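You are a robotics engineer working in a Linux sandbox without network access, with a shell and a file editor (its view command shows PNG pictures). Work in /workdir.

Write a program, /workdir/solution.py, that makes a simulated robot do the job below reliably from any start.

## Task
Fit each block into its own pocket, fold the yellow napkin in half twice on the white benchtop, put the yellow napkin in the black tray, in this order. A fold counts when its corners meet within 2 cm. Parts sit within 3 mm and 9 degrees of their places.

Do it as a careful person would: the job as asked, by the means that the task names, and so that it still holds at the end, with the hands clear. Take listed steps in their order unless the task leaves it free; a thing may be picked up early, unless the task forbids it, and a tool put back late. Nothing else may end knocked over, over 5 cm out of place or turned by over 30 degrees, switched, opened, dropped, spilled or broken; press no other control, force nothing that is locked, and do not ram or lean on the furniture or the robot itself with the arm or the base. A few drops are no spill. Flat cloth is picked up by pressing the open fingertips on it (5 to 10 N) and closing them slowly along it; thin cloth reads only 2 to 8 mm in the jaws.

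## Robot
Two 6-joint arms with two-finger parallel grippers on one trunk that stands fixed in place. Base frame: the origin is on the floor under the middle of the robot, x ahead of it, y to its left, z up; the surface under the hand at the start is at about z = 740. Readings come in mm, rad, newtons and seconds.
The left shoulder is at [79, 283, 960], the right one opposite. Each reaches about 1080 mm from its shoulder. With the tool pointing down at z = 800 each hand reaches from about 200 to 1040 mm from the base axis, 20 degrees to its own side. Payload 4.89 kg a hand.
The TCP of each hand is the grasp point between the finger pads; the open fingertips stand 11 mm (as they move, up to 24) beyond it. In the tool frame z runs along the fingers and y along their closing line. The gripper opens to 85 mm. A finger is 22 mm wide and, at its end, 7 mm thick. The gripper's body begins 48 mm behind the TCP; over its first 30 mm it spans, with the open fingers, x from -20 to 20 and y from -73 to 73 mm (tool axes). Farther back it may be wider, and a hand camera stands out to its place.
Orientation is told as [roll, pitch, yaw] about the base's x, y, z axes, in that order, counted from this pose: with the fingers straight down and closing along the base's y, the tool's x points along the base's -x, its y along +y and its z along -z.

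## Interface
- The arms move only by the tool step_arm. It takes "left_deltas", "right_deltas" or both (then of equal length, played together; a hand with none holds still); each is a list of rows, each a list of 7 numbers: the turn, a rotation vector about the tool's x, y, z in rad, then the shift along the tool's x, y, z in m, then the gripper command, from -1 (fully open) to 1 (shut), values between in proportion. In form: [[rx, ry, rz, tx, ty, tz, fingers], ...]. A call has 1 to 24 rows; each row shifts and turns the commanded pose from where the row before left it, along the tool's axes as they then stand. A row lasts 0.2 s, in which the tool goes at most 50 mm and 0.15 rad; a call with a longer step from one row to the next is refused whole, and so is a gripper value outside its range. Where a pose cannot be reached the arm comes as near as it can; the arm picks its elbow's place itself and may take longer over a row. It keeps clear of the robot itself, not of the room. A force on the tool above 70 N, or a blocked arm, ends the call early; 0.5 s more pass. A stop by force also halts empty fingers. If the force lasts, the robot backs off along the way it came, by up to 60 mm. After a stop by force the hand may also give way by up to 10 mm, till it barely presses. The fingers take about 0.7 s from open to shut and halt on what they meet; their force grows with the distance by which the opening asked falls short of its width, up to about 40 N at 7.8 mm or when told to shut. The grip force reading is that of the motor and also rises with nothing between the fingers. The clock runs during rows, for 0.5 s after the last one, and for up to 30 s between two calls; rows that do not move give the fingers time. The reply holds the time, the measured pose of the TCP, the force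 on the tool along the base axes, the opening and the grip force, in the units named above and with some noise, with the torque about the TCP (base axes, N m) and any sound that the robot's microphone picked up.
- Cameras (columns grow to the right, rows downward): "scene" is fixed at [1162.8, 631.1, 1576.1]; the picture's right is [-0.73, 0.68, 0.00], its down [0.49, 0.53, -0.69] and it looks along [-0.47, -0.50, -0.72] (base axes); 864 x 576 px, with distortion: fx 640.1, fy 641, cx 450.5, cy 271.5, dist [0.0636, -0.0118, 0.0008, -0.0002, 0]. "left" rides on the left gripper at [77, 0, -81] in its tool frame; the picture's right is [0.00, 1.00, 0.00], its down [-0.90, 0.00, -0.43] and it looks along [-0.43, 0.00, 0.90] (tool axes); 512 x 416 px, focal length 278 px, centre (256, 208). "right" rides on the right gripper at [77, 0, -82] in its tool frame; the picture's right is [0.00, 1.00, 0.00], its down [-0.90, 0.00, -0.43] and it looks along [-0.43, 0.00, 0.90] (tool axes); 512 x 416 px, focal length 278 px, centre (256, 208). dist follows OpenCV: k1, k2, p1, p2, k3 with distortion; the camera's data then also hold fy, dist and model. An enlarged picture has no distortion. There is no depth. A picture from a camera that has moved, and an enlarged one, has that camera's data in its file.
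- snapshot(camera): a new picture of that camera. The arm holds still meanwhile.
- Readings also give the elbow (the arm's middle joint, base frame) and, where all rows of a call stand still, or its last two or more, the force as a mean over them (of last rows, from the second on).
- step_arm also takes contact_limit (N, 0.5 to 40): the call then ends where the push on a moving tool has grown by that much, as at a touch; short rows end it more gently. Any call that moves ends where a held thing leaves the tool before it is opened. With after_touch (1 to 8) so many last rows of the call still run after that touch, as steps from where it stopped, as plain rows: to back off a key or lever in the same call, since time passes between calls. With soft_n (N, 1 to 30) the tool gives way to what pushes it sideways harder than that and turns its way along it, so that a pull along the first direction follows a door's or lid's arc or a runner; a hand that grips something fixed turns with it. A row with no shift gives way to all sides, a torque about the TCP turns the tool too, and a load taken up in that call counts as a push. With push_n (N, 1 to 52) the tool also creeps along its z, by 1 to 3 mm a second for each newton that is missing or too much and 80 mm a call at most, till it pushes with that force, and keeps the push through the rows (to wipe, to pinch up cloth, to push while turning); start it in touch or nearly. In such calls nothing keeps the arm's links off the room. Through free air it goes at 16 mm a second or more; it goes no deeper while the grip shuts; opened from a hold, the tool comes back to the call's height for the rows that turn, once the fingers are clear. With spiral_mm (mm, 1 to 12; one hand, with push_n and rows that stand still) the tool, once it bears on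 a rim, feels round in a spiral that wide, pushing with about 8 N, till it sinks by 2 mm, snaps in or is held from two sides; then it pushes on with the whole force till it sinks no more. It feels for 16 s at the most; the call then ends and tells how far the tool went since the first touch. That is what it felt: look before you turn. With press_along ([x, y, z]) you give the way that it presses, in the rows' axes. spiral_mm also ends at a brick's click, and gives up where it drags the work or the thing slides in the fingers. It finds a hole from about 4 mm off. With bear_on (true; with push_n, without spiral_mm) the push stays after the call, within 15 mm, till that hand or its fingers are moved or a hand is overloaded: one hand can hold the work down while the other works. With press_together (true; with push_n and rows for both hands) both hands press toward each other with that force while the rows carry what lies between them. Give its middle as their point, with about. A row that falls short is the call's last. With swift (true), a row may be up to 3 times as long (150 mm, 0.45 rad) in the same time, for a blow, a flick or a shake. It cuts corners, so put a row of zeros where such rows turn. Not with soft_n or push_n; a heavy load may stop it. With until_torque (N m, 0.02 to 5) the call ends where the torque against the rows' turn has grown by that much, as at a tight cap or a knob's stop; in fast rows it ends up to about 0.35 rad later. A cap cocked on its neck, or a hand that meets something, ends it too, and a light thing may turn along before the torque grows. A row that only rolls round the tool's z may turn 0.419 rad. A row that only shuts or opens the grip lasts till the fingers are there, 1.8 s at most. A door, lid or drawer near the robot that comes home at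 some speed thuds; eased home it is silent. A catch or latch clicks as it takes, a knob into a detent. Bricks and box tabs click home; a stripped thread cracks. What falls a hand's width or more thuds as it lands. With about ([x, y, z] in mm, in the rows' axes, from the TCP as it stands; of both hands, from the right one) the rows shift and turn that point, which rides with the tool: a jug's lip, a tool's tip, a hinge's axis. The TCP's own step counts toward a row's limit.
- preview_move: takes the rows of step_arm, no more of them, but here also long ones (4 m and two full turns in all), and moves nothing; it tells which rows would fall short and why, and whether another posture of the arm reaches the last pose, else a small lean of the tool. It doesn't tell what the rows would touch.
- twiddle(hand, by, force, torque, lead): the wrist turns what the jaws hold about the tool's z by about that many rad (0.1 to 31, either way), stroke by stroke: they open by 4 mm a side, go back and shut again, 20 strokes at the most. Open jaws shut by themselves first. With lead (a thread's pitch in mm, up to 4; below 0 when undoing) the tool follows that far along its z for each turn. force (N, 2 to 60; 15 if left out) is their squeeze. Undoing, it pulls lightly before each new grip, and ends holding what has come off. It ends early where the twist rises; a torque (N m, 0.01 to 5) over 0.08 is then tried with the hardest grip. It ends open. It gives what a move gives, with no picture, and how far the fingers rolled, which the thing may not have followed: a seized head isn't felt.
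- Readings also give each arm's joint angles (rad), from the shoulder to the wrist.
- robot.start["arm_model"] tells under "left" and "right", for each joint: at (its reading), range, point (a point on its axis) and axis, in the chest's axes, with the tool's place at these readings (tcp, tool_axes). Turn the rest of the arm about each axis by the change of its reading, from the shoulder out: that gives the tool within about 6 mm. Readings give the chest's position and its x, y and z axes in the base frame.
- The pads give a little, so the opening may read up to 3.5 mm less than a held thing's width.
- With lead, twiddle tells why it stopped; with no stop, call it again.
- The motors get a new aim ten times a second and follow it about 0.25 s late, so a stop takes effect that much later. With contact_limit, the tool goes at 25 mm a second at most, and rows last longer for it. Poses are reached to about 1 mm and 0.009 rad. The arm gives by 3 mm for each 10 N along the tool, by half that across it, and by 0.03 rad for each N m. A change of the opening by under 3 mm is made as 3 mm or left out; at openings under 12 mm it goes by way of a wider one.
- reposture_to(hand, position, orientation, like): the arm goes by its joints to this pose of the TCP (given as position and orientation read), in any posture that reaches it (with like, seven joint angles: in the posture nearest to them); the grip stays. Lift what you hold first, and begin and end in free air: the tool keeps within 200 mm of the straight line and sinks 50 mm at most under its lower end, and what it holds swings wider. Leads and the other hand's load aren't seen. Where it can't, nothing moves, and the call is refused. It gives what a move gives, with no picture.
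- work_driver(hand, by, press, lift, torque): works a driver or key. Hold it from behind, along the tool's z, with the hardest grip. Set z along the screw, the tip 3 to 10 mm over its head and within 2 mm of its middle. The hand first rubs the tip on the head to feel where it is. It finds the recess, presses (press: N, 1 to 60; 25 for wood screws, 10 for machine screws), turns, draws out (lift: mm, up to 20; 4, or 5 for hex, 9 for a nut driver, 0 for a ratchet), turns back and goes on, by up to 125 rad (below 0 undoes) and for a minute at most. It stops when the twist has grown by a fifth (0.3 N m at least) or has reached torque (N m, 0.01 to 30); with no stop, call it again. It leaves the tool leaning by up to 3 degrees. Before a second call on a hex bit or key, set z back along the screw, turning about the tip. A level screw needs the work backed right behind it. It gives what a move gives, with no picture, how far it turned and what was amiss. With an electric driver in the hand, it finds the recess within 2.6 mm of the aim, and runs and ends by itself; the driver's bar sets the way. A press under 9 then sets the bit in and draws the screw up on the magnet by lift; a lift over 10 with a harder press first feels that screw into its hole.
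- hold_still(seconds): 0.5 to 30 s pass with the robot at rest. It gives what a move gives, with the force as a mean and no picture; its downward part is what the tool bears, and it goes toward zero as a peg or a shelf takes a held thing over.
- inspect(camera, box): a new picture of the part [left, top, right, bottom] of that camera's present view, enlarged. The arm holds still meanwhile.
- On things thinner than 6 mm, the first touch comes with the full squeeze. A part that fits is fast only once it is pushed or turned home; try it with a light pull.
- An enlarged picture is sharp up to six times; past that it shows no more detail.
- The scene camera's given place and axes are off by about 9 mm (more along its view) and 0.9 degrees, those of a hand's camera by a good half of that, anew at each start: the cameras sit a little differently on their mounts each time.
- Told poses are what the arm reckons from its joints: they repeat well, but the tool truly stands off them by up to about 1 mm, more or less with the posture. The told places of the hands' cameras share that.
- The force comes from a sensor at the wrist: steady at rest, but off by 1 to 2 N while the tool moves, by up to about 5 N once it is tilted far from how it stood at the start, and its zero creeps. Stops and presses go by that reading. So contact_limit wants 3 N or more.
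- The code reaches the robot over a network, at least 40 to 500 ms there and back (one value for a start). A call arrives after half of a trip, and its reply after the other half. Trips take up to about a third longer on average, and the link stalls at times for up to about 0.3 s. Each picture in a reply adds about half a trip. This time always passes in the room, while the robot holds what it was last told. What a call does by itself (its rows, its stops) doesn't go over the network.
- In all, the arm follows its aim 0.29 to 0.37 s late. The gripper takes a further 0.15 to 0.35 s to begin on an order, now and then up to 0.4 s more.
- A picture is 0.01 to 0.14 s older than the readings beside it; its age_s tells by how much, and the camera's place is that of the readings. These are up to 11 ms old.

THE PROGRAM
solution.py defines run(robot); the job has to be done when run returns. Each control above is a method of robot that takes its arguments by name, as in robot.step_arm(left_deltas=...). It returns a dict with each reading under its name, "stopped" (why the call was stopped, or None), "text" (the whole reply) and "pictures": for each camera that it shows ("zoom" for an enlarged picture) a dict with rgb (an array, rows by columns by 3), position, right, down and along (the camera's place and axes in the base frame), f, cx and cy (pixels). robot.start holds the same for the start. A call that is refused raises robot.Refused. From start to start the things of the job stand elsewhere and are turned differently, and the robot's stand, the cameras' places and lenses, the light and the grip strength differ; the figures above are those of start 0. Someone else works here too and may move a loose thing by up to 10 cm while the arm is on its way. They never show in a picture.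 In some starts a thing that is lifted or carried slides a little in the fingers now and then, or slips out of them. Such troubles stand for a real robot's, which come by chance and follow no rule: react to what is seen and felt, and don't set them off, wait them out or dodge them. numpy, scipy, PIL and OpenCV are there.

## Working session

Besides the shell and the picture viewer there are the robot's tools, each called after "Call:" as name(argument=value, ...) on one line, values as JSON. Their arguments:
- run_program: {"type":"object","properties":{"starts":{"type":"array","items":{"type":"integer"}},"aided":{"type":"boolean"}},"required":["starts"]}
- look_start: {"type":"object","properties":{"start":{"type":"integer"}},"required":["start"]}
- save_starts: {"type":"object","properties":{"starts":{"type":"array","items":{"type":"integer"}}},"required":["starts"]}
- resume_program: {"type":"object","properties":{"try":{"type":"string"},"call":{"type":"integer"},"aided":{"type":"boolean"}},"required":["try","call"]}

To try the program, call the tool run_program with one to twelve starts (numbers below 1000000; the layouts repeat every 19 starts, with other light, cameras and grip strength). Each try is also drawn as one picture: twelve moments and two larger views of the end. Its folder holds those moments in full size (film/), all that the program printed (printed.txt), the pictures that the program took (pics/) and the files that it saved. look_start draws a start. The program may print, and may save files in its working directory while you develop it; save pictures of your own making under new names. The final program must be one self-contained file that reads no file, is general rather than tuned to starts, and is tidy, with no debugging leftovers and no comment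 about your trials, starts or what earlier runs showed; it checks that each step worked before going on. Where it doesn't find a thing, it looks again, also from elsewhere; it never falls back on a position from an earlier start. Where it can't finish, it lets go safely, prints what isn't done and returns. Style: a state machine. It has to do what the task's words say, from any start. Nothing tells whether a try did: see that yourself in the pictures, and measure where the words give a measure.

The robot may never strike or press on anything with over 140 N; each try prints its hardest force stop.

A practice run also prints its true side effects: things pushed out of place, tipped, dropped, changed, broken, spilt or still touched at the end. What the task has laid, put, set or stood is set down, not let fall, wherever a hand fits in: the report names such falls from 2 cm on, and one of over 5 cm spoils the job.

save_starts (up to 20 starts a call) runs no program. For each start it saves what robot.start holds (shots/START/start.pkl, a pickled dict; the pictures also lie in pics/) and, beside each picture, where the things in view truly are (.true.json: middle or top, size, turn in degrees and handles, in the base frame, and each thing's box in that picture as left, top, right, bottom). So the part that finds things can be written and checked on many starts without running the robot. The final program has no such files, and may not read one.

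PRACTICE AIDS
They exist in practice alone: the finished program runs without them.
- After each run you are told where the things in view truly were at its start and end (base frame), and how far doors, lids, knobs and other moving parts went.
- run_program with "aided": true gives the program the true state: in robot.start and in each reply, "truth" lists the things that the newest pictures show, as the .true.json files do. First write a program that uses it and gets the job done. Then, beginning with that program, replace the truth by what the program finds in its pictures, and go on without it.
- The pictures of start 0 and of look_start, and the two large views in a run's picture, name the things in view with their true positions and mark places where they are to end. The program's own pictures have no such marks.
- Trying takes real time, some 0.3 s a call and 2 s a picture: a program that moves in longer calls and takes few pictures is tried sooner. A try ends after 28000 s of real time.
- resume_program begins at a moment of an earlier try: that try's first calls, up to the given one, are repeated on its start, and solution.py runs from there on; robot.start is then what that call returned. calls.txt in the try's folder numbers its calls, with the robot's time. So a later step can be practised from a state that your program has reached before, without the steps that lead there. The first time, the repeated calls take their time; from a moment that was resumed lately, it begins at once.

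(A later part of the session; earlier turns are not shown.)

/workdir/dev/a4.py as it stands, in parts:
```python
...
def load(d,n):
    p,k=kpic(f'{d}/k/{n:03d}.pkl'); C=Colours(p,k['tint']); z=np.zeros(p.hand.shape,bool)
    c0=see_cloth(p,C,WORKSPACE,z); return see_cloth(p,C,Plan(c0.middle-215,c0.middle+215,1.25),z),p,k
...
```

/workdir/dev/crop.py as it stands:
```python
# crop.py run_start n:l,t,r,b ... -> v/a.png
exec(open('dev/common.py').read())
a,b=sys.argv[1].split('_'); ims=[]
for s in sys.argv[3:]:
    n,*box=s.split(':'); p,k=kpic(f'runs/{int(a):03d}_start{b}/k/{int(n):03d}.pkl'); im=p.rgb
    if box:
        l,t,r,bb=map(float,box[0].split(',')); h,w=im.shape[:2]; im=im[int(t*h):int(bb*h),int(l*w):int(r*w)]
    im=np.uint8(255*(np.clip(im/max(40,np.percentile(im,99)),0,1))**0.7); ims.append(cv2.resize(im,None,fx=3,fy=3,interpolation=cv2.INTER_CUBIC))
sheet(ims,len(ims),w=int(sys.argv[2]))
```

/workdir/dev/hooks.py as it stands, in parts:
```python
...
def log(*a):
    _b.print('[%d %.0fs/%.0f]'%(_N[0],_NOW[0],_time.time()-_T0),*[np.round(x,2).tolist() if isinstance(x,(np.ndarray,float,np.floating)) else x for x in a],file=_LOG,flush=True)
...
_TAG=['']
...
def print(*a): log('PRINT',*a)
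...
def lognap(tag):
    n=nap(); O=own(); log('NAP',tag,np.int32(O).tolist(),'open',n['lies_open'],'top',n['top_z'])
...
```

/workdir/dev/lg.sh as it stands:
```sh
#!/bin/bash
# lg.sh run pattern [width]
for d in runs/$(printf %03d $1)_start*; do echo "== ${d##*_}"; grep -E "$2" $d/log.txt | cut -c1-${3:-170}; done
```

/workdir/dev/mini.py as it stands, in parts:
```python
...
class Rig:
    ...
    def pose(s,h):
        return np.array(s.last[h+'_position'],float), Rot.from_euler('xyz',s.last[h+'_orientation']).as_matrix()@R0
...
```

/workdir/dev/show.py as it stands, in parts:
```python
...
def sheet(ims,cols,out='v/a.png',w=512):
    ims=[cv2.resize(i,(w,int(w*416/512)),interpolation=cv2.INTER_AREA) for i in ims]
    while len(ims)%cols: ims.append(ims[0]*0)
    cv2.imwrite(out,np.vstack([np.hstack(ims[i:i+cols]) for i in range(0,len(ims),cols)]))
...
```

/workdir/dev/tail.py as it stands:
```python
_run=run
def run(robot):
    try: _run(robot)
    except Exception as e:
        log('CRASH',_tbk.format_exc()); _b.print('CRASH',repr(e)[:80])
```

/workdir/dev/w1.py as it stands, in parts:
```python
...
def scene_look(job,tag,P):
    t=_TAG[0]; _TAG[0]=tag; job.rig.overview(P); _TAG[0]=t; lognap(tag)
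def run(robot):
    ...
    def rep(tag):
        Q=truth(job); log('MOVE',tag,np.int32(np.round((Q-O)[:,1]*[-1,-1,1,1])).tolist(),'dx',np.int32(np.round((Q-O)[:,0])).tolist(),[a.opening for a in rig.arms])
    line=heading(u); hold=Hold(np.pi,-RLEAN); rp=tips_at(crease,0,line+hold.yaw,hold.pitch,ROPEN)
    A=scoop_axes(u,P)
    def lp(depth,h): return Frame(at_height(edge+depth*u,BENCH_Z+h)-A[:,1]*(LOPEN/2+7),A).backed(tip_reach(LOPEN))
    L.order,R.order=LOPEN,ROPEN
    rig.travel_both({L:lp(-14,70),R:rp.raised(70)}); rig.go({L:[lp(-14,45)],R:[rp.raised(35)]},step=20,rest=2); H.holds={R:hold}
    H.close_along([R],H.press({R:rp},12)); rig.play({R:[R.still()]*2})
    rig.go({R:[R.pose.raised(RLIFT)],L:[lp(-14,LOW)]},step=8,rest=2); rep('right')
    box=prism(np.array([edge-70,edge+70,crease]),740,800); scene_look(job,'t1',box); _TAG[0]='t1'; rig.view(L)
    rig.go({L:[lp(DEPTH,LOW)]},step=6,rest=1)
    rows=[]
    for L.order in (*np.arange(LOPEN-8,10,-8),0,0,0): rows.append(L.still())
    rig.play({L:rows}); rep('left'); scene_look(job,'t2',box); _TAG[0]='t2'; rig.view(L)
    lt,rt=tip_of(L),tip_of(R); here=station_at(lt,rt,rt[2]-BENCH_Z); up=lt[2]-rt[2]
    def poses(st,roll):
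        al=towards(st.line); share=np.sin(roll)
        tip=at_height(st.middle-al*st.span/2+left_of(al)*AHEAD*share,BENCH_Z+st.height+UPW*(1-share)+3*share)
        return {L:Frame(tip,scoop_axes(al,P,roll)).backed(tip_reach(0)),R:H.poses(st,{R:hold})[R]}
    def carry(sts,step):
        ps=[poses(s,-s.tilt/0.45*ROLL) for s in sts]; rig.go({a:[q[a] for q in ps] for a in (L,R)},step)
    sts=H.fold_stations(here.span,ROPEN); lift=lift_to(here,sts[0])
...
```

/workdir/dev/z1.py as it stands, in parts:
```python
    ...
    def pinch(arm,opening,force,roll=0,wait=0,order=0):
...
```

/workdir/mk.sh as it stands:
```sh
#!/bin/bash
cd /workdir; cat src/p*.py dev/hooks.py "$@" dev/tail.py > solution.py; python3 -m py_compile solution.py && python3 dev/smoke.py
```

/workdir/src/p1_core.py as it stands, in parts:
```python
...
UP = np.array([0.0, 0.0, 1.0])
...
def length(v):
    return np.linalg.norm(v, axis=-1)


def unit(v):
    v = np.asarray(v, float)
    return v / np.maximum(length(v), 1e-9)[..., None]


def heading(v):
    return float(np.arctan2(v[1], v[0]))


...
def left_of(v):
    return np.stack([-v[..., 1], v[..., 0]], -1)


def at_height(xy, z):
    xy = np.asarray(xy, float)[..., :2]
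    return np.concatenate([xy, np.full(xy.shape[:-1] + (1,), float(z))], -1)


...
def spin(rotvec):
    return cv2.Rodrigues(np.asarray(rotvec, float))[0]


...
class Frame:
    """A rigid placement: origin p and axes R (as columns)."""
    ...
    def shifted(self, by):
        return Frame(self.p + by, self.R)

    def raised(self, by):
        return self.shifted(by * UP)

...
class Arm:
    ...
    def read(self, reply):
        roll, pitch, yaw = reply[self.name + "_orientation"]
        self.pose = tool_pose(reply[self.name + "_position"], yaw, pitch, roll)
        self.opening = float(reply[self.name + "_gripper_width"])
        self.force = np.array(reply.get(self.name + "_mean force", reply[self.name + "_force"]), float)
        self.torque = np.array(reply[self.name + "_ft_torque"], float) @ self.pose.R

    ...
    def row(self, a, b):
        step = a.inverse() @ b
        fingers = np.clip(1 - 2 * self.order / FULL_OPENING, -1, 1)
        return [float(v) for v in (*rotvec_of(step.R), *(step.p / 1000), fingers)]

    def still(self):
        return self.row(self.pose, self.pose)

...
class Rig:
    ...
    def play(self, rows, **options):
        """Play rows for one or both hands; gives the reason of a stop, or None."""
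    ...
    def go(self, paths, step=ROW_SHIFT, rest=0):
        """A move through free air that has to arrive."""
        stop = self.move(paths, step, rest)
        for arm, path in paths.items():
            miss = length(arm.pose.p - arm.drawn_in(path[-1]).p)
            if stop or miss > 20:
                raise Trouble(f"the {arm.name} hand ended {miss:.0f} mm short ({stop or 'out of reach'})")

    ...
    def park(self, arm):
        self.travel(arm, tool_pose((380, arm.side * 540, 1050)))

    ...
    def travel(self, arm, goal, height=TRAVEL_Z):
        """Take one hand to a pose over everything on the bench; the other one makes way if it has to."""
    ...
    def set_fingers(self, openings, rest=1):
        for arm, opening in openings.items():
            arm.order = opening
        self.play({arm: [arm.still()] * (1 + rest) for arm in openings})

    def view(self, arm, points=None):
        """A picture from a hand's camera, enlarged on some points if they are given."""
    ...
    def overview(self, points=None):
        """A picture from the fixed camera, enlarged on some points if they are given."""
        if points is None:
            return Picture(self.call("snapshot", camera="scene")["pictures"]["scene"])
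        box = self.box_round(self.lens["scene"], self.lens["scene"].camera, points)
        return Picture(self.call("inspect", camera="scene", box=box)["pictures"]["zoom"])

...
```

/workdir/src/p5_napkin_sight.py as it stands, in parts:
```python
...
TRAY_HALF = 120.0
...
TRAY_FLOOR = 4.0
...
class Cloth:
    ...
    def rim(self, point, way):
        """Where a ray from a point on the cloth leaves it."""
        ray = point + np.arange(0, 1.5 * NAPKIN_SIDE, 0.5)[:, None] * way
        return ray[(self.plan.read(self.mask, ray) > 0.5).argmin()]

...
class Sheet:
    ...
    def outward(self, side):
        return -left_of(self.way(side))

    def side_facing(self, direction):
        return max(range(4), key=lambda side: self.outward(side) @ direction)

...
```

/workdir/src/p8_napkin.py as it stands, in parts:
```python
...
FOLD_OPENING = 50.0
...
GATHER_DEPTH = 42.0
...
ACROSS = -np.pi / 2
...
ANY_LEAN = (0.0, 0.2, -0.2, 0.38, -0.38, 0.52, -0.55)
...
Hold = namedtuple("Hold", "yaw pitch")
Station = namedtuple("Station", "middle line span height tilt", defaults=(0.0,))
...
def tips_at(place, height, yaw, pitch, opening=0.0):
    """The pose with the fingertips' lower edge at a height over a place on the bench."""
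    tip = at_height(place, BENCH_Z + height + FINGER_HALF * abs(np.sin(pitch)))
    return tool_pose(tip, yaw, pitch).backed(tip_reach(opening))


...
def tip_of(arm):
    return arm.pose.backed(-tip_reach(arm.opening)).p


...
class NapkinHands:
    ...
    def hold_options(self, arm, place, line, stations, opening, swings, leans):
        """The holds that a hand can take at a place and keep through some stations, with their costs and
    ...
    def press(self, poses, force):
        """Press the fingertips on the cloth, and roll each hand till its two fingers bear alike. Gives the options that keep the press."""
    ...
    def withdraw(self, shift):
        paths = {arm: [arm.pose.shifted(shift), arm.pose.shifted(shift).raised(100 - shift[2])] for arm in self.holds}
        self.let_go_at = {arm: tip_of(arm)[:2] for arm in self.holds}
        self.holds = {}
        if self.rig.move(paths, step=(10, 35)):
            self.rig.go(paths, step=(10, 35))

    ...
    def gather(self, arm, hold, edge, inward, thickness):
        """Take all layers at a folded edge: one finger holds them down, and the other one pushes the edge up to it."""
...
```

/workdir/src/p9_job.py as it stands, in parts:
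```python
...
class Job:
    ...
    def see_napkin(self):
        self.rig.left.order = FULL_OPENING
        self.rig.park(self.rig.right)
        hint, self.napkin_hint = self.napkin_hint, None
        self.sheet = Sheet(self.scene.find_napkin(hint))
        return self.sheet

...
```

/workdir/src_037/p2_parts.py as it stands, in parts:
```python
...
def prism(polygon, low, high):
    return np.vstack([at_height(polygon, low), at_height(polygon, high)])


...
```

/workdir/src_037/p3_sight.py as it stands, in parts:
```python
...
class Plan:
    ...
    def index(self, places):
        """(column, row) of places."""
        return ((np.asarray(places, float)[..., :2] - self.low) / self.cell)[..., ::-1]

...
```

View /workdir/v/a.png

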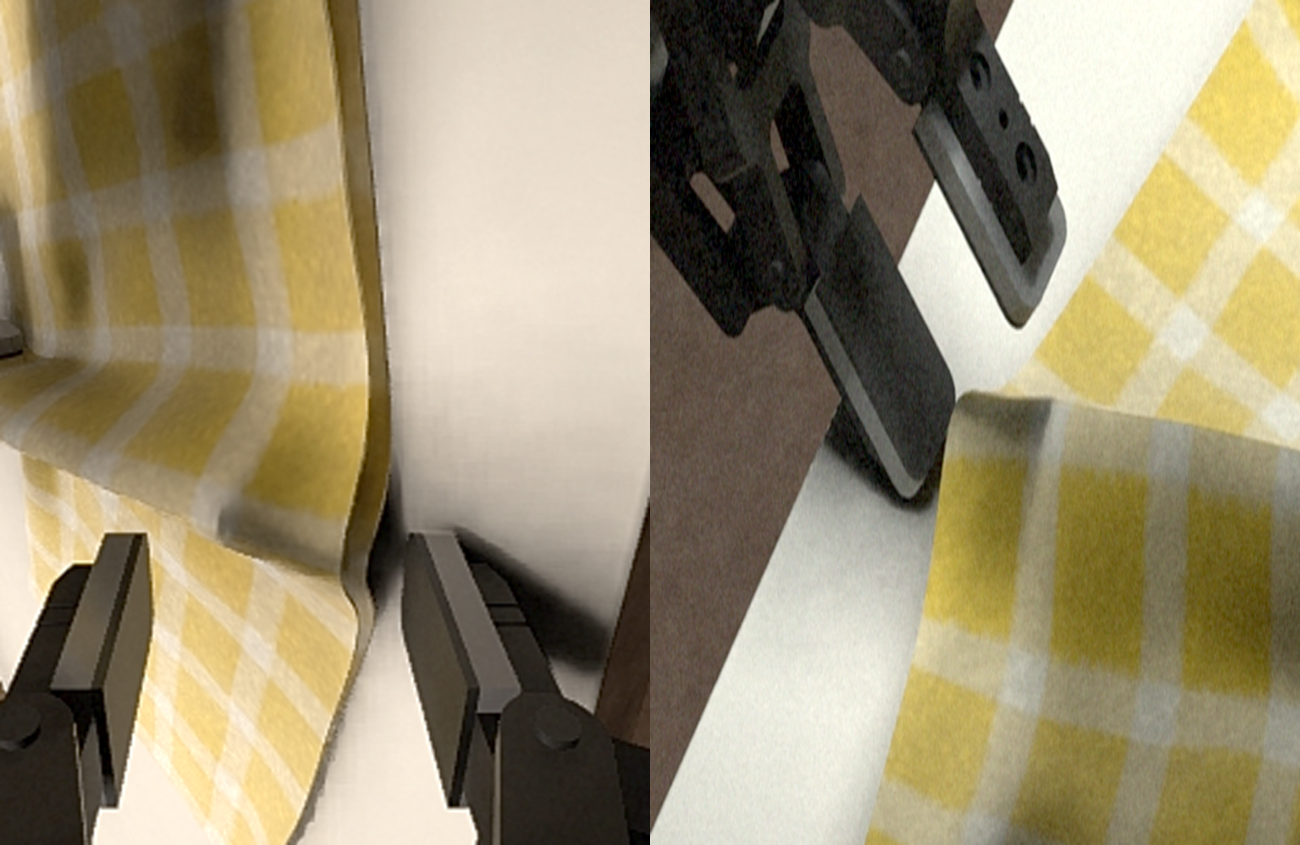

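```bash
cd /workdir; python3 dev/crop.py 63_15 600 23:0.3,0.25,0.75,0.85 22:0.2,0.2,0.7,0.8
```

```text
(no output)
```

View /workdir/v/a.png

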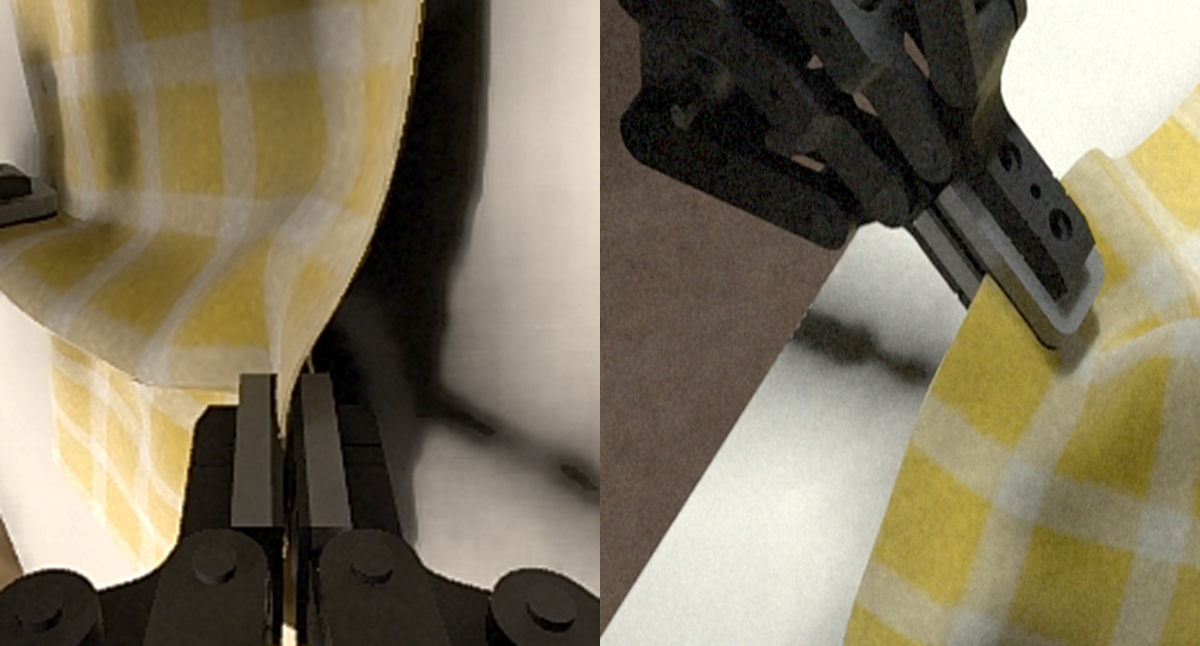

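```bash
cd /workdir; python3 - <<'E'
s=open('dev/w1.py').read()
a=s.index("    rig.go({R:[R.pose.raised(RLIFT)]"); b=s.index("    rig.go({L:[lp(DEPTH,LOW)]}")
s=s[:a]+'''    r0=R.pose; t0=tip_of(R); box=prism(np.array([edge-70,edge+70,crease]),740,800)
    for lift,tip in STAGES:
        rp=(Frame(t0,spin(tip*at_height(left_of(u),0)))@r0.shifted(-t0)).raised(lift)
        rig.go({R:[rp],L:[lp(-22,LOW)]},step=8,rest=2); rep('right'); _TAG[0]='t1'; rig.view(L,prism(np.array([edge-(0,60),edge+(50,60)]),740,790))
    hold=Hold(np.pi,-RLEAN-tip)
'''+s[b:]
s=s.replace("scene_look(job,'t2',box); _TAG[0]='t2'; rig.view(L)","_TAG[0]='t2'; rig.view(L)")
open('dev/w1.py','w').write(s)
E
cat > dev/w2.py <<'E'
P=0.85; LOPEN=48; ROPEN=70; RLEAN=0.1; STAGES=[(6,0),(30,0),(30,0.3),(55,0.3)]; LOW=1.5; DEPTH=14; AHEAD=24; UPW=20; ROLL=1.4
def after(job): pass
E
./mk.sh dev/resume521.py dev/w1.py dev/w2.py
```

```text
smoke ok
```

Call:
resume_program(try="049_start15", call=386, aided=true)

```text
start 15: the program ran to its end; ended at 803 s after 35 calls; force stops 0; side effects: kit napkin is still touched; picture: runs/064_start15/film.png
truly, at the start (base frame, mm): block board middle [955.0, 77.0, 750.0], turned 40.0 degrees; square block middle [925.0, 253.0, 761.0], turned 166.0 degrees; round block middle [708.0, 32.0, 761.0], turned -103.0 degrees; hexagonal block middle [652.0, -49.0, 761.0], turned -45.0 degrees; triangular block middle [817.0, 362.0, 761.0], turned 133.0 degrees; oblong block middle [677.0, 112.0, 761.0], turned -30.0 degrees; half-round block middle [810.0, 13.0, 761.0], turned -86.0 degrees; pentagonal block middle [741.0, 303.0, 761.0], turned 18.0 degrees; oval block middle [792.0, 108.0, 761.0], turned -159.0 degrees; trapezoid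 block middle [647.0, 395.0, 761.0], turned -75.0 degrees; yellow napkin middle [818.0, -199.0, 760.0], its own corners [[808.0, -108.0, 741.0], [742.0, -179.0, 741.0], [819.0, -292.0, 741.0], [905.0, -139.0, 741.0]], 27% lying open; white benchtop top [925.0, -150.0, 740.0], turned -90.0 degrees; kit tray top [770.0, -485.0, 744.0], turned -90.0 degrees; black tray middle [770.0, -485.0, 755.0], turned -90.0 degrees
truly, at the end (base frame, mm): block board middle [955.0, 77.0, 750.0], turned 40.0 degrees; square block middle [877.0, 84.0, 768.0], turned 129.0 degrees; round block middle [919.0, 119.0, 768.0], turned -95.0 degrees; hexagonal block middle [962.0, 155.0, 768.0], turned -21.0 degrees; triangular block middle [910.0, 37.0, 768.0], turned 160.0 degrees; oblong block middle [955.0, 77.0, 768.0], turned 39.0 degrees; half-round block middle [997.0, 114.0, 768.0], turned 40.0 degrees; pentagonal block middle [948.0, 0.0, 768.0], turned -33.0 degrees; oval block middle [990.0, 34.0, 768.0], turned -141.0 degrees; trapezoid block middle [1034.0, 69.0, 768.0], turned 40.0 degrees; yellow napkin middle [728.0, -208.0, 845.0], its own corners [[722.0, -180.0, 745.0], [751.0, -153.0, 754.0], [672.0, -241.0, 761.0], [668.0, -233.0, 750.0]], 12% lying open; white benchtop top [925.0, -150.0, 740.0], turned -90.0 degrees; kit tray top [771.0, -520.0, 744.0], turned -90.0 degrees; black tray middle [771.0, -520.0, 755.0], turned -90.0 degrees
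CRASH Trouble('the left hand ended 28 mm short (out of reach)')
```

```bash
cd /workdir; dev/lg.sh 64 'MOVE|NAP (t[34]|c)|GAPS|CRASH|PRINT' 250; tail -1 runs/064_start15/log.txt | cut -c1-330; python3 dev/sh.py 4 400 64_15 t1,t2,t3,t4,s_check_quarter
```

```text
== start15
[16 786s/47] MOVE right [11, 10, 8, 6] dx [28, 29, 29, 31] [48.1, 3.0]
[19 788s/56] MOVE right [18, 17, 14, 13] dx [31, 32, 32, 33] [48.1, 3.0]
[22 790s/63] MOVE right [23, 22, 19, 18] dx [30, 31, 32, 33] [48.1, 3.0]
[25 792s/72] MOVE right [34, 33, 30, 29] dx [35, 36, 37, 39] [48.1, 3.0]
[29 799s/93] MOVE left [35, 34, 33, 31] dx [35, 36, 36, 38] [0.0, 3.0]
[31 802s/105] CRASH Traceback (most recent call last):
```

View /workdir/v/a.png

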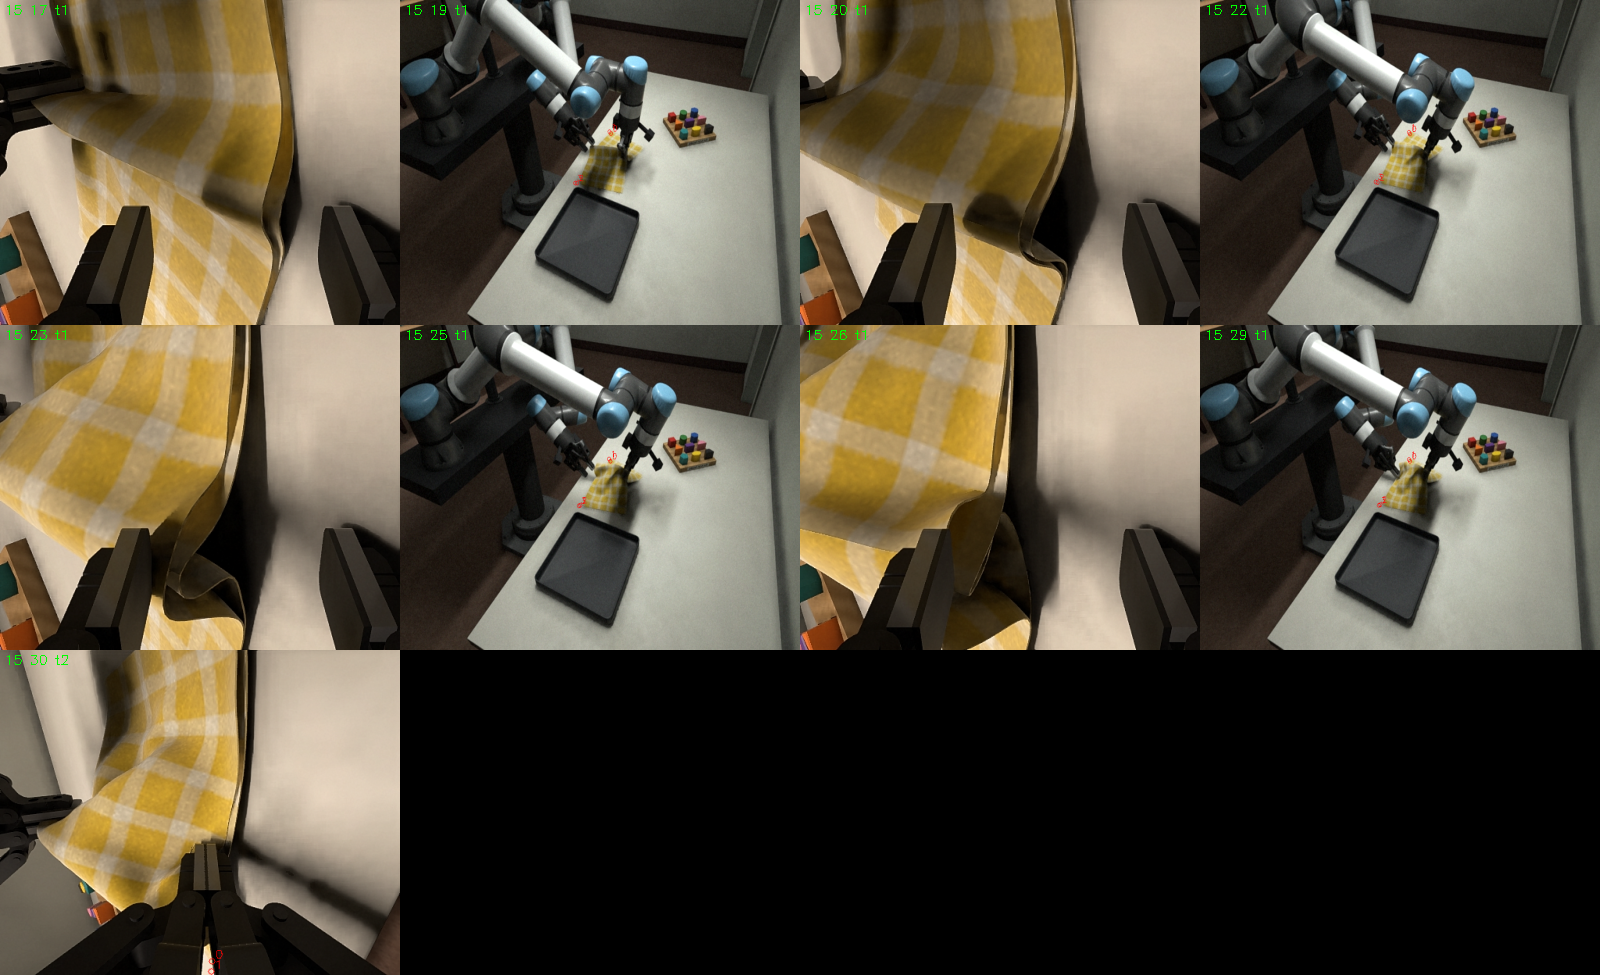

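```bash
cd /workdir
cat > dev/a6.py <<'E'
exec(open('dev/common.py').read())
for r in sys.argv[1:]:
  for d in sorted(glob.glob('runs/%03d_*'%int(r))):
    print(d); last=None; on=False
    for f in sorted(glob.glob(d+'/k/*.pkl')):
        k=pickle.load(open(f,'rb')); T={t['name']:t for t in k['truth'] or []}
        on=on or 'quarter' in k['tag'] or 'stow' in k['tag']
        if on and 'yellow napkin' in T:
            O=np.array(T['yellow napkin']['own_corners']); s=np.int32(O-O[0]).tolist()[1:]
            if s!=last: print('  ',f[-7:-4],k['tag'],np.int32(O[0]).tolist(),s,int(length(O[:,None]-O).max()))
            last=s
E
python3 dev/a6.py 41 42 49 54
```

```text
runs/041_start15
   003 check_quarter [603, -154, 742] [[17, 12, -1], [11, 14, 13], [12, 16, 5]] 22
   010 p_stow [604, -152, 743] [[17, 12, -2], [13, 13, 11], [12, 16, 5]] 21
   013 h_stow [627, -415, 768] [[17, -10, 0], [-10, 2, 22], [-8, 2, 3]] 36
   019 check_tray [689, -403, 745] [[-1, -38, 0], [22, 10, 8], [1, 2, 0]] 53
runs/042_start15
   003 check_quarter [603, -154, 742] [[17, 12, -1], [11, 14, 13], [12, 16, 5]] 22
   010 p_stow [603, -156, 742] [[17, 13, -1], [11, 14, 12], [11, 17, 5]] 21
   012 h_stow [600, -209, 741] [[15, 15, 0], [5, 6, 12], [8, 11, 7]] 21
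   014 h_stow [675, -302, 741] [[16, 14, 0], [3, 3, 7], [8, 10, 6]] 21
   016 h_stow [676, -416, 747] [[17, 15, -2], [4, -6, 12], [6, 3, 7]] 28
   021 check_tray [676, -416, 746] [[17, 15, -1], [5, -6, 13], [6, 3, 8]] 27
runs/049_start15
   136 check_quarter [648, -150, 741] [[27, 16, 0], [8, 3, 9], [2, 9, 10]] 31
   151 p_stow [644, -156, 741] [[26, 17, 0], [8, 4, 9], [2, 10, 8]] 31
   158 check_tray [675, -420, 745] [[29, 28, 0], [2, -6, 8], [2, 4, 9]] 44
runs/054_start15
   029 check_quarter [634, -149, 743] [[15, 9, -2], [19, 5, 9], [-3, -2, 2]] 24
   044 p_stow [627, -153, 743] [[14, 9, -2], [19, 6, 9], [-3, -2, 1]] 24
   051 check_tray [752, -298, 744] [[16, 6, -3], [-70, -119, 10], [-80, -117, 16]] 157
```

```bash
cd /workdir; cat > dev/z3.py <<'E'
def squeeze(job,k,overlap=(4,4),force=6,dist=45,out=0):
    H,rig=job.napkin_hands,job.rig; s=job.sheet; c=s.cloth
    a,b=s.outward(s.side_facing((-1,0))),s.outward(s.side_facing((0,1))); F=s.corners[(s.corners@(a+b)).argmax()]
    p=c.rim(F-dist*b-35*a,a)-overlap[0]*a; q=c.rim(F-dist*a-35*b,b)-overlap[1]*b
    t=unit(q-p); u=left_of(t)*np.sign(left_of(t)@(a+b)); opening=float(length(q-p)); place=(p+q)/2+11*u
    arm=rig.left; yaw=heading(t)-np.pi/2; pose=tips_at(place,0,yaw,0,opening)
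    arm.order=opening; rig.travel(arm,pose.raised(35)); H.holds={arm:Hold(yaw,0)}
    opt=H.press({arm:pose},force); rows=[]; n=int(k/2)
    _TAG[0]='t1'; box=prism(np.array([place-45,place+45]),740,750); rig.view(arm,box)
    for arm.order in np.linspace(opening,opening-2*k,n+1)[1:]: rows+=[arm.row(arm.pose,arm.pose.shifted(at_height(u,0)*out/n))]
    rig.play({arm:rows+[arm.still()]*4},**opt); log('MOVE squeeze',k,overlap,force,opening,arm.opening,'z',tip_of(arm)[2],p,q); rig.view(arm,box); lognap('c-held')
    H.withdraw(25*UP); _TAG[0]='check_quarter'; job.see_napkin()
E
cat > dev/z2.py <<'E'
FULL=1; MORE=5; OPEN=62; OFF=0; LEAN=0.55
def variant(rig,pinch,rep,H):
    pinch(rig.right,62,12,wait=3); pinch(rig.left,62,12,wait=4)
def after(job):
    squeeze(job,8,(8,6),out=16); squeeze(job,6,(7,5),out=14)
E
./mk.sh dev/resume521.py dev/z1.py dev/z3.py dev/z2.py
```

```text
smoke ok
```

Call:
resume_program(try="049_start15", call=386, aided=true)

```text
start 15: the program ran to its end; ended at 860 s after 62 calls; force stops 0; side effects: none; picture: runs/065_start15/film.png
truly, at the start (base frame, mm): block board middle [955.0, 77.0, 750.0], turned 40.0 degrees; square block middle [925.0, 253.0, 761.0], turned 166.0 degrees; round block middle [708.0, 32.0, 761.0], turned -103.0 degrees; hexagonal block middle [652.0, -49.0, 761.0], turned -45.0 degrees; triangular block middle [817.0, 362.0, 761.0], turned 133.0 degrees; oblong block middle [677.0, 112.0, 761.0], turned -30.0 degrees; half-round block middle [810.0, 13.0, 761.0], turned -86.0 degrees; pentagonal block middle [741.0, 303.0, 761.0], turned 18.0 degrees; oval block middle [792.0, 108.0, 761.0], turned -159.0 degrees; trapezoid block middle [647.0, 395.0, 761.0], turned -75.0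 degrees; yellow napkin middle [818.0, -199.0, 760.0], its own corners [[808.0, -108.0, 741.0], [742.0, -179.0, 741.0], [819.0, -292.0, 741.0], [905.0, -139.0, 741.0]], 27% lying open; white benchtop top [925.0, -150.0, 740.0], turned -90.0 degrees; kit tray top [770.0, -485.0, 744.0], turned -90.0 degrees; black tray middle [770.0, -485.0, 755.0], turned -90.0 degrees
truly, at the end (base frame, mm): block board middle [955.0, 77.0, 750.0], turned 40.0 degrees; square block middle [877.0, 84.0, 768.0], turned 129.0 degrees; round block middle [919.0, 119.0, 768.0], turned -95.0 degrees; hexagonal block middle [962.0, 155.0, 768.0], turned -21.0 degrees; triangular block middle [910.0, 37.0, 768.0], turned 160.0 degrees; oblong block middle [955.0, 77.0, 768.0], turned 39.0 degrees; half-round block middle [997.0, 114.0, 768.0], turned 40.0 degrees; pentagonal block middle [948.0, 0.0, 768.0], turned -33.0 degrees; oval block middle [990.0, 34.0, 768.0], turned -141.0 degrees; trapezoid block middle [1034.0, 69.0, 768.0], turned 40.0 degrees; yellow napkin middle [715.0, -198.0, 744.0], its own corners [[628.0, -131.0, 747.0], [643.0, -122.0, 741.0], [636.0, -125.0, 749.0], [633.0, -121.0, 748.0]], 25% lying open; white benchtop top [925.0, -150.0, 740.0], turned -90.0 degrees; kit tray top [771.0, -520.0, 744.0], turned -90.0 degrees
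```

```bash
cd /workdir; dev/lg.sh 65 'MOVE [rls][^t]|NAP [hc]|GAPS|CRASH|PRINT' 250 | uniq -f2; tail -1 runs/065_start15/log.txt | cut -c1-330; python3 dev/sh.py 4 400 65_15 t1
```

```text
== start15
[13 780s/43] MOVE right [12, 10, 8, 5] dx [29, 31, 32, 34] [62.2, 2.2]
[19 796s/89] MOVE left [33, 38, 30, 28] dx [7, 8, 7, 8] [3.7, 3.0]
[22 803s/120] NAP h_fold_twice [[540, -157, 781], [546, -141, 799], [523, -145, 797], [523, -140, 791]] open 0.06 top 962.0
[30 822s/178] NAP check_quarter [[647, -154, 741], [664, -139, 741], [660, -143, 751], [655, -138, 749]] open 0.27 top 754.0
[30 822s/178] GAPS check_quarter [22, 19, 19, 11, 12, 7] MAX 23
[38 835s/204] MOVE squeeze 8 (8, 6) 6 53.1 36.3 z 742.98 [655.93, -184.49] [689.34, -143.21]
[39 835s/205] NAP c-held [[641, -148, 755], [650, -133, 741], [654, -132, 757], [648, -131, 753]] open 0.25 top 761.0
[44 841s/213] NAP check_quarter [[636, -142, 748], [651, -128, 741], [646, -133, 746], [644, -126, 745]] open 0.26 top 754.0
[44 841s/213] GAPS check_quarter [21, 13, 18, 8, 8, 7] MAX 22
[51 853s/233] MOVE squeeze 6 (7, 5) 6 53.77 41.1 z 742.54 [646.92, -174.12] [680.48, -132.11]
[52 853s/234] NAP c-held [[630, -138, 755], [642, -126, 741], [637, -125, 754], [636, -123, 754]] open 0.25 top 761.0
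[57 859s/241] NAP check_quarter [[628, -131, 747], [643, -122, 741], [636, -125, 749], [633, -121, 748]] open 0.25 top 756.0
[57 859s/241] GAPS check_quarter [18, 10, 11, 11, 12, 5] MAX 18
[58 859s/242]   pic scene s_check_quarter
```

View /workdir/v/a.png

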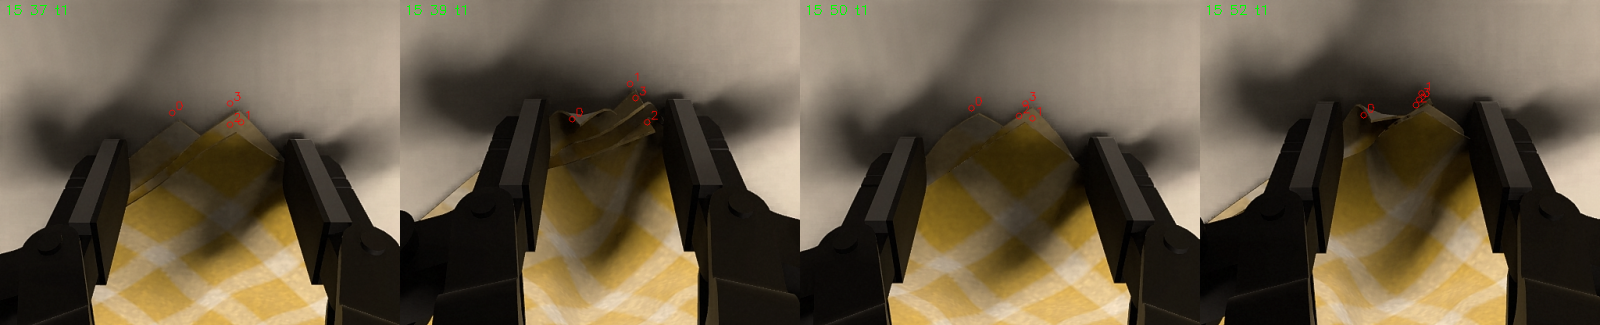

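```bash
cd /workdir
cat > dev/z3.py <<'E'
def stow2(job,height,tilt,end_tilt,shift=0):
    H,rig=job.napkin_hands,job.rig; sheet=job.sheet; outward=sheet.outward(sheet.side_facing((0,-1))); rig.park(rig.left)
    edge=sheet.cloth.rim(sheet.corners.mean(0)+shift*sheet.outward(sheet.side_facing((-1,0))),outward); inward=-outward; _TAG[0]='stow'
    tray,arm=job.scene.tray,rig.right
    way=min(map(towards,tray.yaw+np.arange(4)*np.pi/2),key=lambda way: way@inward)
    line,rim,last=heading(left_of(inward)),-TRAY_HALF,TRAY_HALF-22-GATHER_DEPTH
    path=[(rim-10,height,tilt),(rim+40,height,tilt),(last-40,0.6*height,(tilt+end_tilt)/2),(last,TRAY_FLOOR+8,end_tilt)]
    stations=[Station(tray.p[:2]+way*run-(shift,0),heading(way)+ACROSS,0,h,-t) for run,h,t in path]
    options=H.hold_options(arm,edge+20*inward,line,[stations[0],stations[-1]],FOLD_OPENING,(0,),ANY_LEAN[:3])
    H.gather(arm,min(options,key=lambda o:o[0])[1],edge,inward,2.0); tip=tip_of(arm)[:2]
    rise=[Station(tip-6*inward,line,0,14,-0.2*tilt),Station(tip-0.6*height*inward,line,0,height-4,-tilt)]
    for part in (rise,stations[:2],stations[2:3],stations[3:]):
        H.carry(part,step=10); t=_TAG[0]; _TAG[0]='h_stow'; p=tip_of(arm); rig.overview(prism(np.array([p[:2]+(110,170),p[:2]-(110,40)]),740,800)); _TAG[0]=t
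    rig.set_fingers({arm:26}); H.withdraw(8*at_height(way,0)+25*UP)
    job.napkin_hint=tray.p[:2]; _TAG[0]='check_tray'; job.see_napkin()
E
cat > dev/z2.py <<'E'
FULL=1; MORE=6; OPEN=64; OFF=3; LEAN=0.7
def variant(rig,pinch,rep,H):
    pinch(rig.right,64,12,wait=3); pinch(rig.left,64,12,wait=4)
def after(job):
    stow2(job,55,0.0,0.0)
E
./mk.sh dev/resume521.py dev/z1.py dev/z3.py dev/z2.py
```

```text
smoke ok
```

Call:
resume_program(try="049_start15", call=386, aided=true)

```text
start 15: the program ran to its end; ended at 858 s after 56 calls; force stops 0; side effects: none; picture: runs/066_start15/film.png
truly, at the start (base frame, mm): block board middle [955.0, 77.0, 750.0], turned 40.0 degrees; square block middle [925.0, 253.0, 761.0], turned 166.0 degrees; round block middle [708.0, 32.0, 761.0], turned -103.0 degrees; hexagonal block middle [652.0, -49.0, 761.0], turned -45.0 degrees; triangular block middle [817.0, 362.0, 761.0], turned 133.0 degrees; oblong block middle [677.0, 112.0, 761.0], turned -30.0 degrees; half-round block middle [810.0, 13.0, 761.0], turned -86.0 degrees; pentagonal block middle [741.0, 303.0, 761.0], turned 18.0 degrees; oval block middle [792.0, 108.0, 761.0], turned -159.0 degrees; trapezoid block middle [647.0, 395.0, 761.0], turned -75.0 degrees; yellow napkin middle [818.0, -199.0, 760.0], its own corners [[808.0, -108.0, 741.0], [742.0, -179.0, 741.0], [819.0, -292.0, 741.0], [905.0, -139.0, 741.0]], 27% lying open; white benchtop top [925.0, -150.0, 740.0], turned -90.0 degrees; kit tray top [770.0, -485.0, 744.0], turned -90.0 degrees; black tray middle [770.0, -485.0, 755.0], turned -90.0 degrees
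truly, at the end (base frame, mm): block board middle [955.0, 77.0, 750.0], turned 40.0 degrees; square block middle [877.0, 84.0, 768.0], turned 129.0 degrees; round block middle [919.0, 119.0, 768.0], turned -95.0 degrees; hexagonal block middle [962.0, 155.0, 768.0], turned -21.0 degrees; triangular block middle [910.0, 37.0, 768.0], turned 160.0 degrees; oblong block middle [955.0, 77.0, 768.0], turned 39.0 degrees; half-round block middle [997.0, 114.0, 768.0], turned 40.0 degrees; pentagonal block middle [948.0, 0.0, 768.0], turned -33.0 degrees; oval block middle [990.0, 34.0, 768.0], turned -141.0 degrees; trapezoid block middle [1034.0, 69.0, 768.0], turned 40.0 degrees; yellow napkin middle [778.0, -511.0, 748.0], its own corners [[657.0, -517.0, 749.0], [723.0, -408.0, 745.0], [702.0, -436.0, 753.0], [655.0, -522.0, 751.0]], 31% lying open; white benchtop top [925.0, -150.0, 740.0], turned -90.0 degrees; kit tray top [771.0, -520.0, 744.0], turned -90.0 degrees; black tray middle [771.0, -520.0, 755.0], turned -90.0 degrees
```

```bash
cd /workdir; dev/lg.sh 66 'MOVE [rl]|NAP h|GATH|CRASH|PRINT' 250 | uniq -f2; python3 dev/a6.py 66; python3 dev/sh.py 5 330 66_15 h_stow,s_check_tray
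```

```text
== start15
[13 779s/44] MOVE right [12, 11, 0, -2] dx [23, 24, 40, 41] [64.0, 6.7]
[20 791s/88] MOVE left [34, 38, 16, 16] dx [2, 3, 28, 28] [10.7, 4.1]
[23 798s/117] NAP h_fold_twice [[538, -218, 739], [566, -144, 816], [536, -150, 788], [520, -217, 735]] open 0.11 top 953.0
[36 833s/199] GATHERED 10.7
runs/066_start15
   030 check_quarter [595, -239, 746] [[75, 100, -5], [59, 94, 2], [-2, -4, 1]] 129
   037 p_stow [596, -246, 745] [[71, 103, -4], [55, 98, 2], [-2, -4, 1]] 129
   039 h_stow [599, -286, 745] [[63, 109, -4], [46, 93, 4], [-2, -3, 1]] 129
   041 h_stow [659, -384, 766] [[59, 93, -25], [39, 72, -19], [-5, -5, 5]] 120
   043 h_stow [656, -486, 748] [[63, 91, 32], [43, 80, 6], [-1, -5, 4]] 118
   045 h_stow [658, -517, 749] [[65, 110, -4], [44, 81, 4], [-3, -5, 2]] 133
   050 check_tray [657, -517, 749] [[66, 109, -4], [45, 81, 4], [-2, -5, 2]] 132
```

View /workdir/v/a.png

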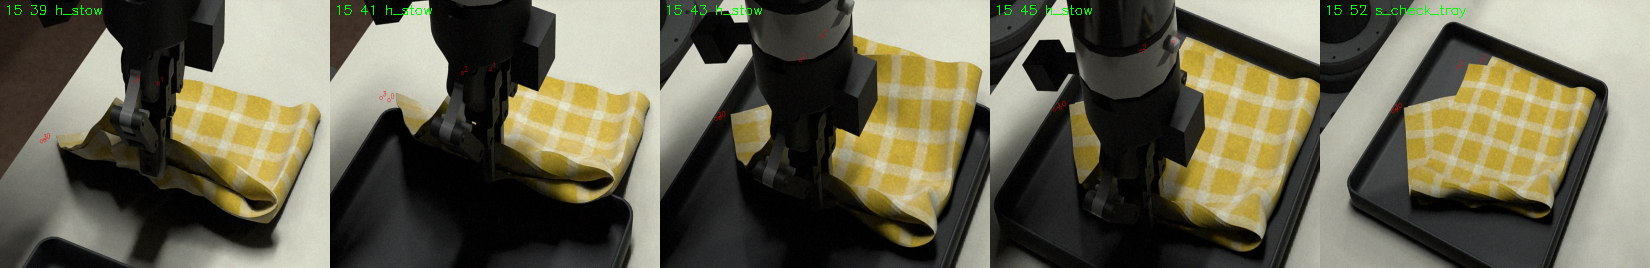

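```bash
cd /workdir
cat > dev/w2.py <<'E'
P=0.85; LOPEN=48; ROPEN=70; RLEAN=0.1; STAGES=[(26,0)]; LOW=1.5; DEPTH=14; AHEAD=24; UPW=20; ROLL=1.4
def after(job):
    stow2(job,55,0.0,0.0)
E
sed -i "s/rep('right'); _TAG/_TAG/; s/rig.play({L:rows}); rep('left');/rig.play({L:rows}); log('MOVE left jaws',L.opening);/" dev/w1.py
./mk.sh dev/resume521.py dev/w1.py dev/z3.py dev/w2.py
```

```text
smoke ok
```

Call:
resume_program(try="049_start15", call=386, aided=true)

```text
start 15: the program ran to its end; ended at 885 s after 61 calls; force stops 0; side effects: none; picture: runs/067_start15/film.png
truly, at the start (base frame, mm): block board middle [955.0, 77.0, 750.0], turned 40.0 degrees; square block middle [925.0, 253.0, 761.0], turned 166.0 degrees; round block middle [708.0, 32.0, 761.0], turned -103.0 degrees; hexagonal block middle [652.0, -49.0, 761.0], turned -45.0 degrees; triangular block middle [817.0, 362.0, 761.0], turned 133.0 degrees; oblong block middle [677.0, 112.0, 761.0], turned -30.0 degrees; half-round block middle [810.0, 13.0, 761.0], turned -86.0 degrees; pentagonal block middle [741.0, 303.0, 761.0], turned 18.0 degrees; oval block middle [792.0, 108.0, 761.0], turned -159.0 degrees; trapezoid block middle [647.0, 395.0, 761.0], turned -75.0 degrees; yellow napkin middle [818.0, -199.0, 760.0], its own corners [[808.0, -108.0, 741.0], [742.0, -179.0, 741.0], [819.0, -292.0, 741.0], [905.0, -139.0, 741.0]], 27% lying open; white benchtop top [925.0, -150.0, 740.0], turned -90.0 degrees; kit tray top [770.0, -485.0, 744.0], turned -90.0 degrees; black tray middle [770.0, -485.0, 755.0], turned -90.0 degrees
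truly, at the end (base frame, mm): block board middle [955.0, 77.0, 750.0], turned 40.0 degrees; square block middle [877.0, 84.0, 768.0], turned 129.0 degrees; round block middle [919.0, 119.0, 768.0], turned -95.0 degrees; hexagonal block middle [962.0, 155.0, 768.0], turned -21.0 degrees; triangular block middle [910.0, 37.0, 768.0], turned 160.0 degrees; oblong block middle [955.0, 77.0, 768.0], turned 39.0 degrees; half-round block middle [997.0, 114.0, 768.0], turned 40.0 degrees; pentagonal block middle [948.0, 0.0, 768.0], turned -33.0 degrees; oval block middle [990.0, 34.0, 768.0], turned -141.0 degrees; trapezoid block middle [1034.0, 69.0, 768.0], turned 40.0 degrees; yellow napkin middle [766.0, -513.0, 748.0], its own corners [[694.0, -423.0, 749.0], [709.0, -414.0, 745.0], [690.0, -448.0, 753.0], [687.0, -442.0, 751.0]], 27% lying open; white benchtop top [925.0, -150.0, 740.0], turned -90.0 degrees; kit tray top [771.0, -520.0, 744.0], turned -90.0 degrees; black tray middle [771.0, -520.0, 755.0], turned -90.0 degrees
```

```bash
cd /workdir; dev/lg.sh 67 'MOVE|NAP t[34]|GATH|CRASH|PRINT' 250; python3 dev/a6.py 67; python3 dev/sh.py 4 400 67_15 t1,t2,t3,s_check_quarter,h_stow,s_check_tray
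```

```text
== start15
[20 808s/112] MOVE left jaws 1.9
[24 815s/141] NAP t3 [[569, -122, 814], [576, -117, 824], [492, -117, 831], [496, -120, 816]] open 0.11 top 965.0
[24 815s/141] MOVE jaws 1.9 3.0
[27 822s/180] NAP t4 [[684, -112, 744], [698, -106, 741], [703, -122, 751], [695, -112, 749]] open 0.22 top 794.0
[41 859s/249] GATHERED 4.8
runs/067_start15
   035 check_quarter [682, -111, 744] [[15, 6, -3], [10, -6, 6], [8, 0, 6]] 16
   042 p_stow [682, -115, 744] [[15, 6, -3], [7, -7, 5], [5, -1, 5]] 17
   044 h_stow [681, -145, 744] [[15, 6, -3], [4, -11, 7], [3, -4, 6]] 22
   046 h_stow [695, -304, 745] [[15, 7, -4], [-1, -19, 1], [-4, -13, -1]] 30
   048 h_stow [693, -406, 767] [[15, 3, 6], [-4, -12, -13], [-7, -7, -13]] 30
   050 h_stow [694, -424, 749] [[15, 10, -4], [-4, -25, 4], [-7, -19, 2]] 40
   055 check_tray [694, -423, 749] [[15, 9, -4], [-4, -25, 4], [-7, -19, 2]] 39
```

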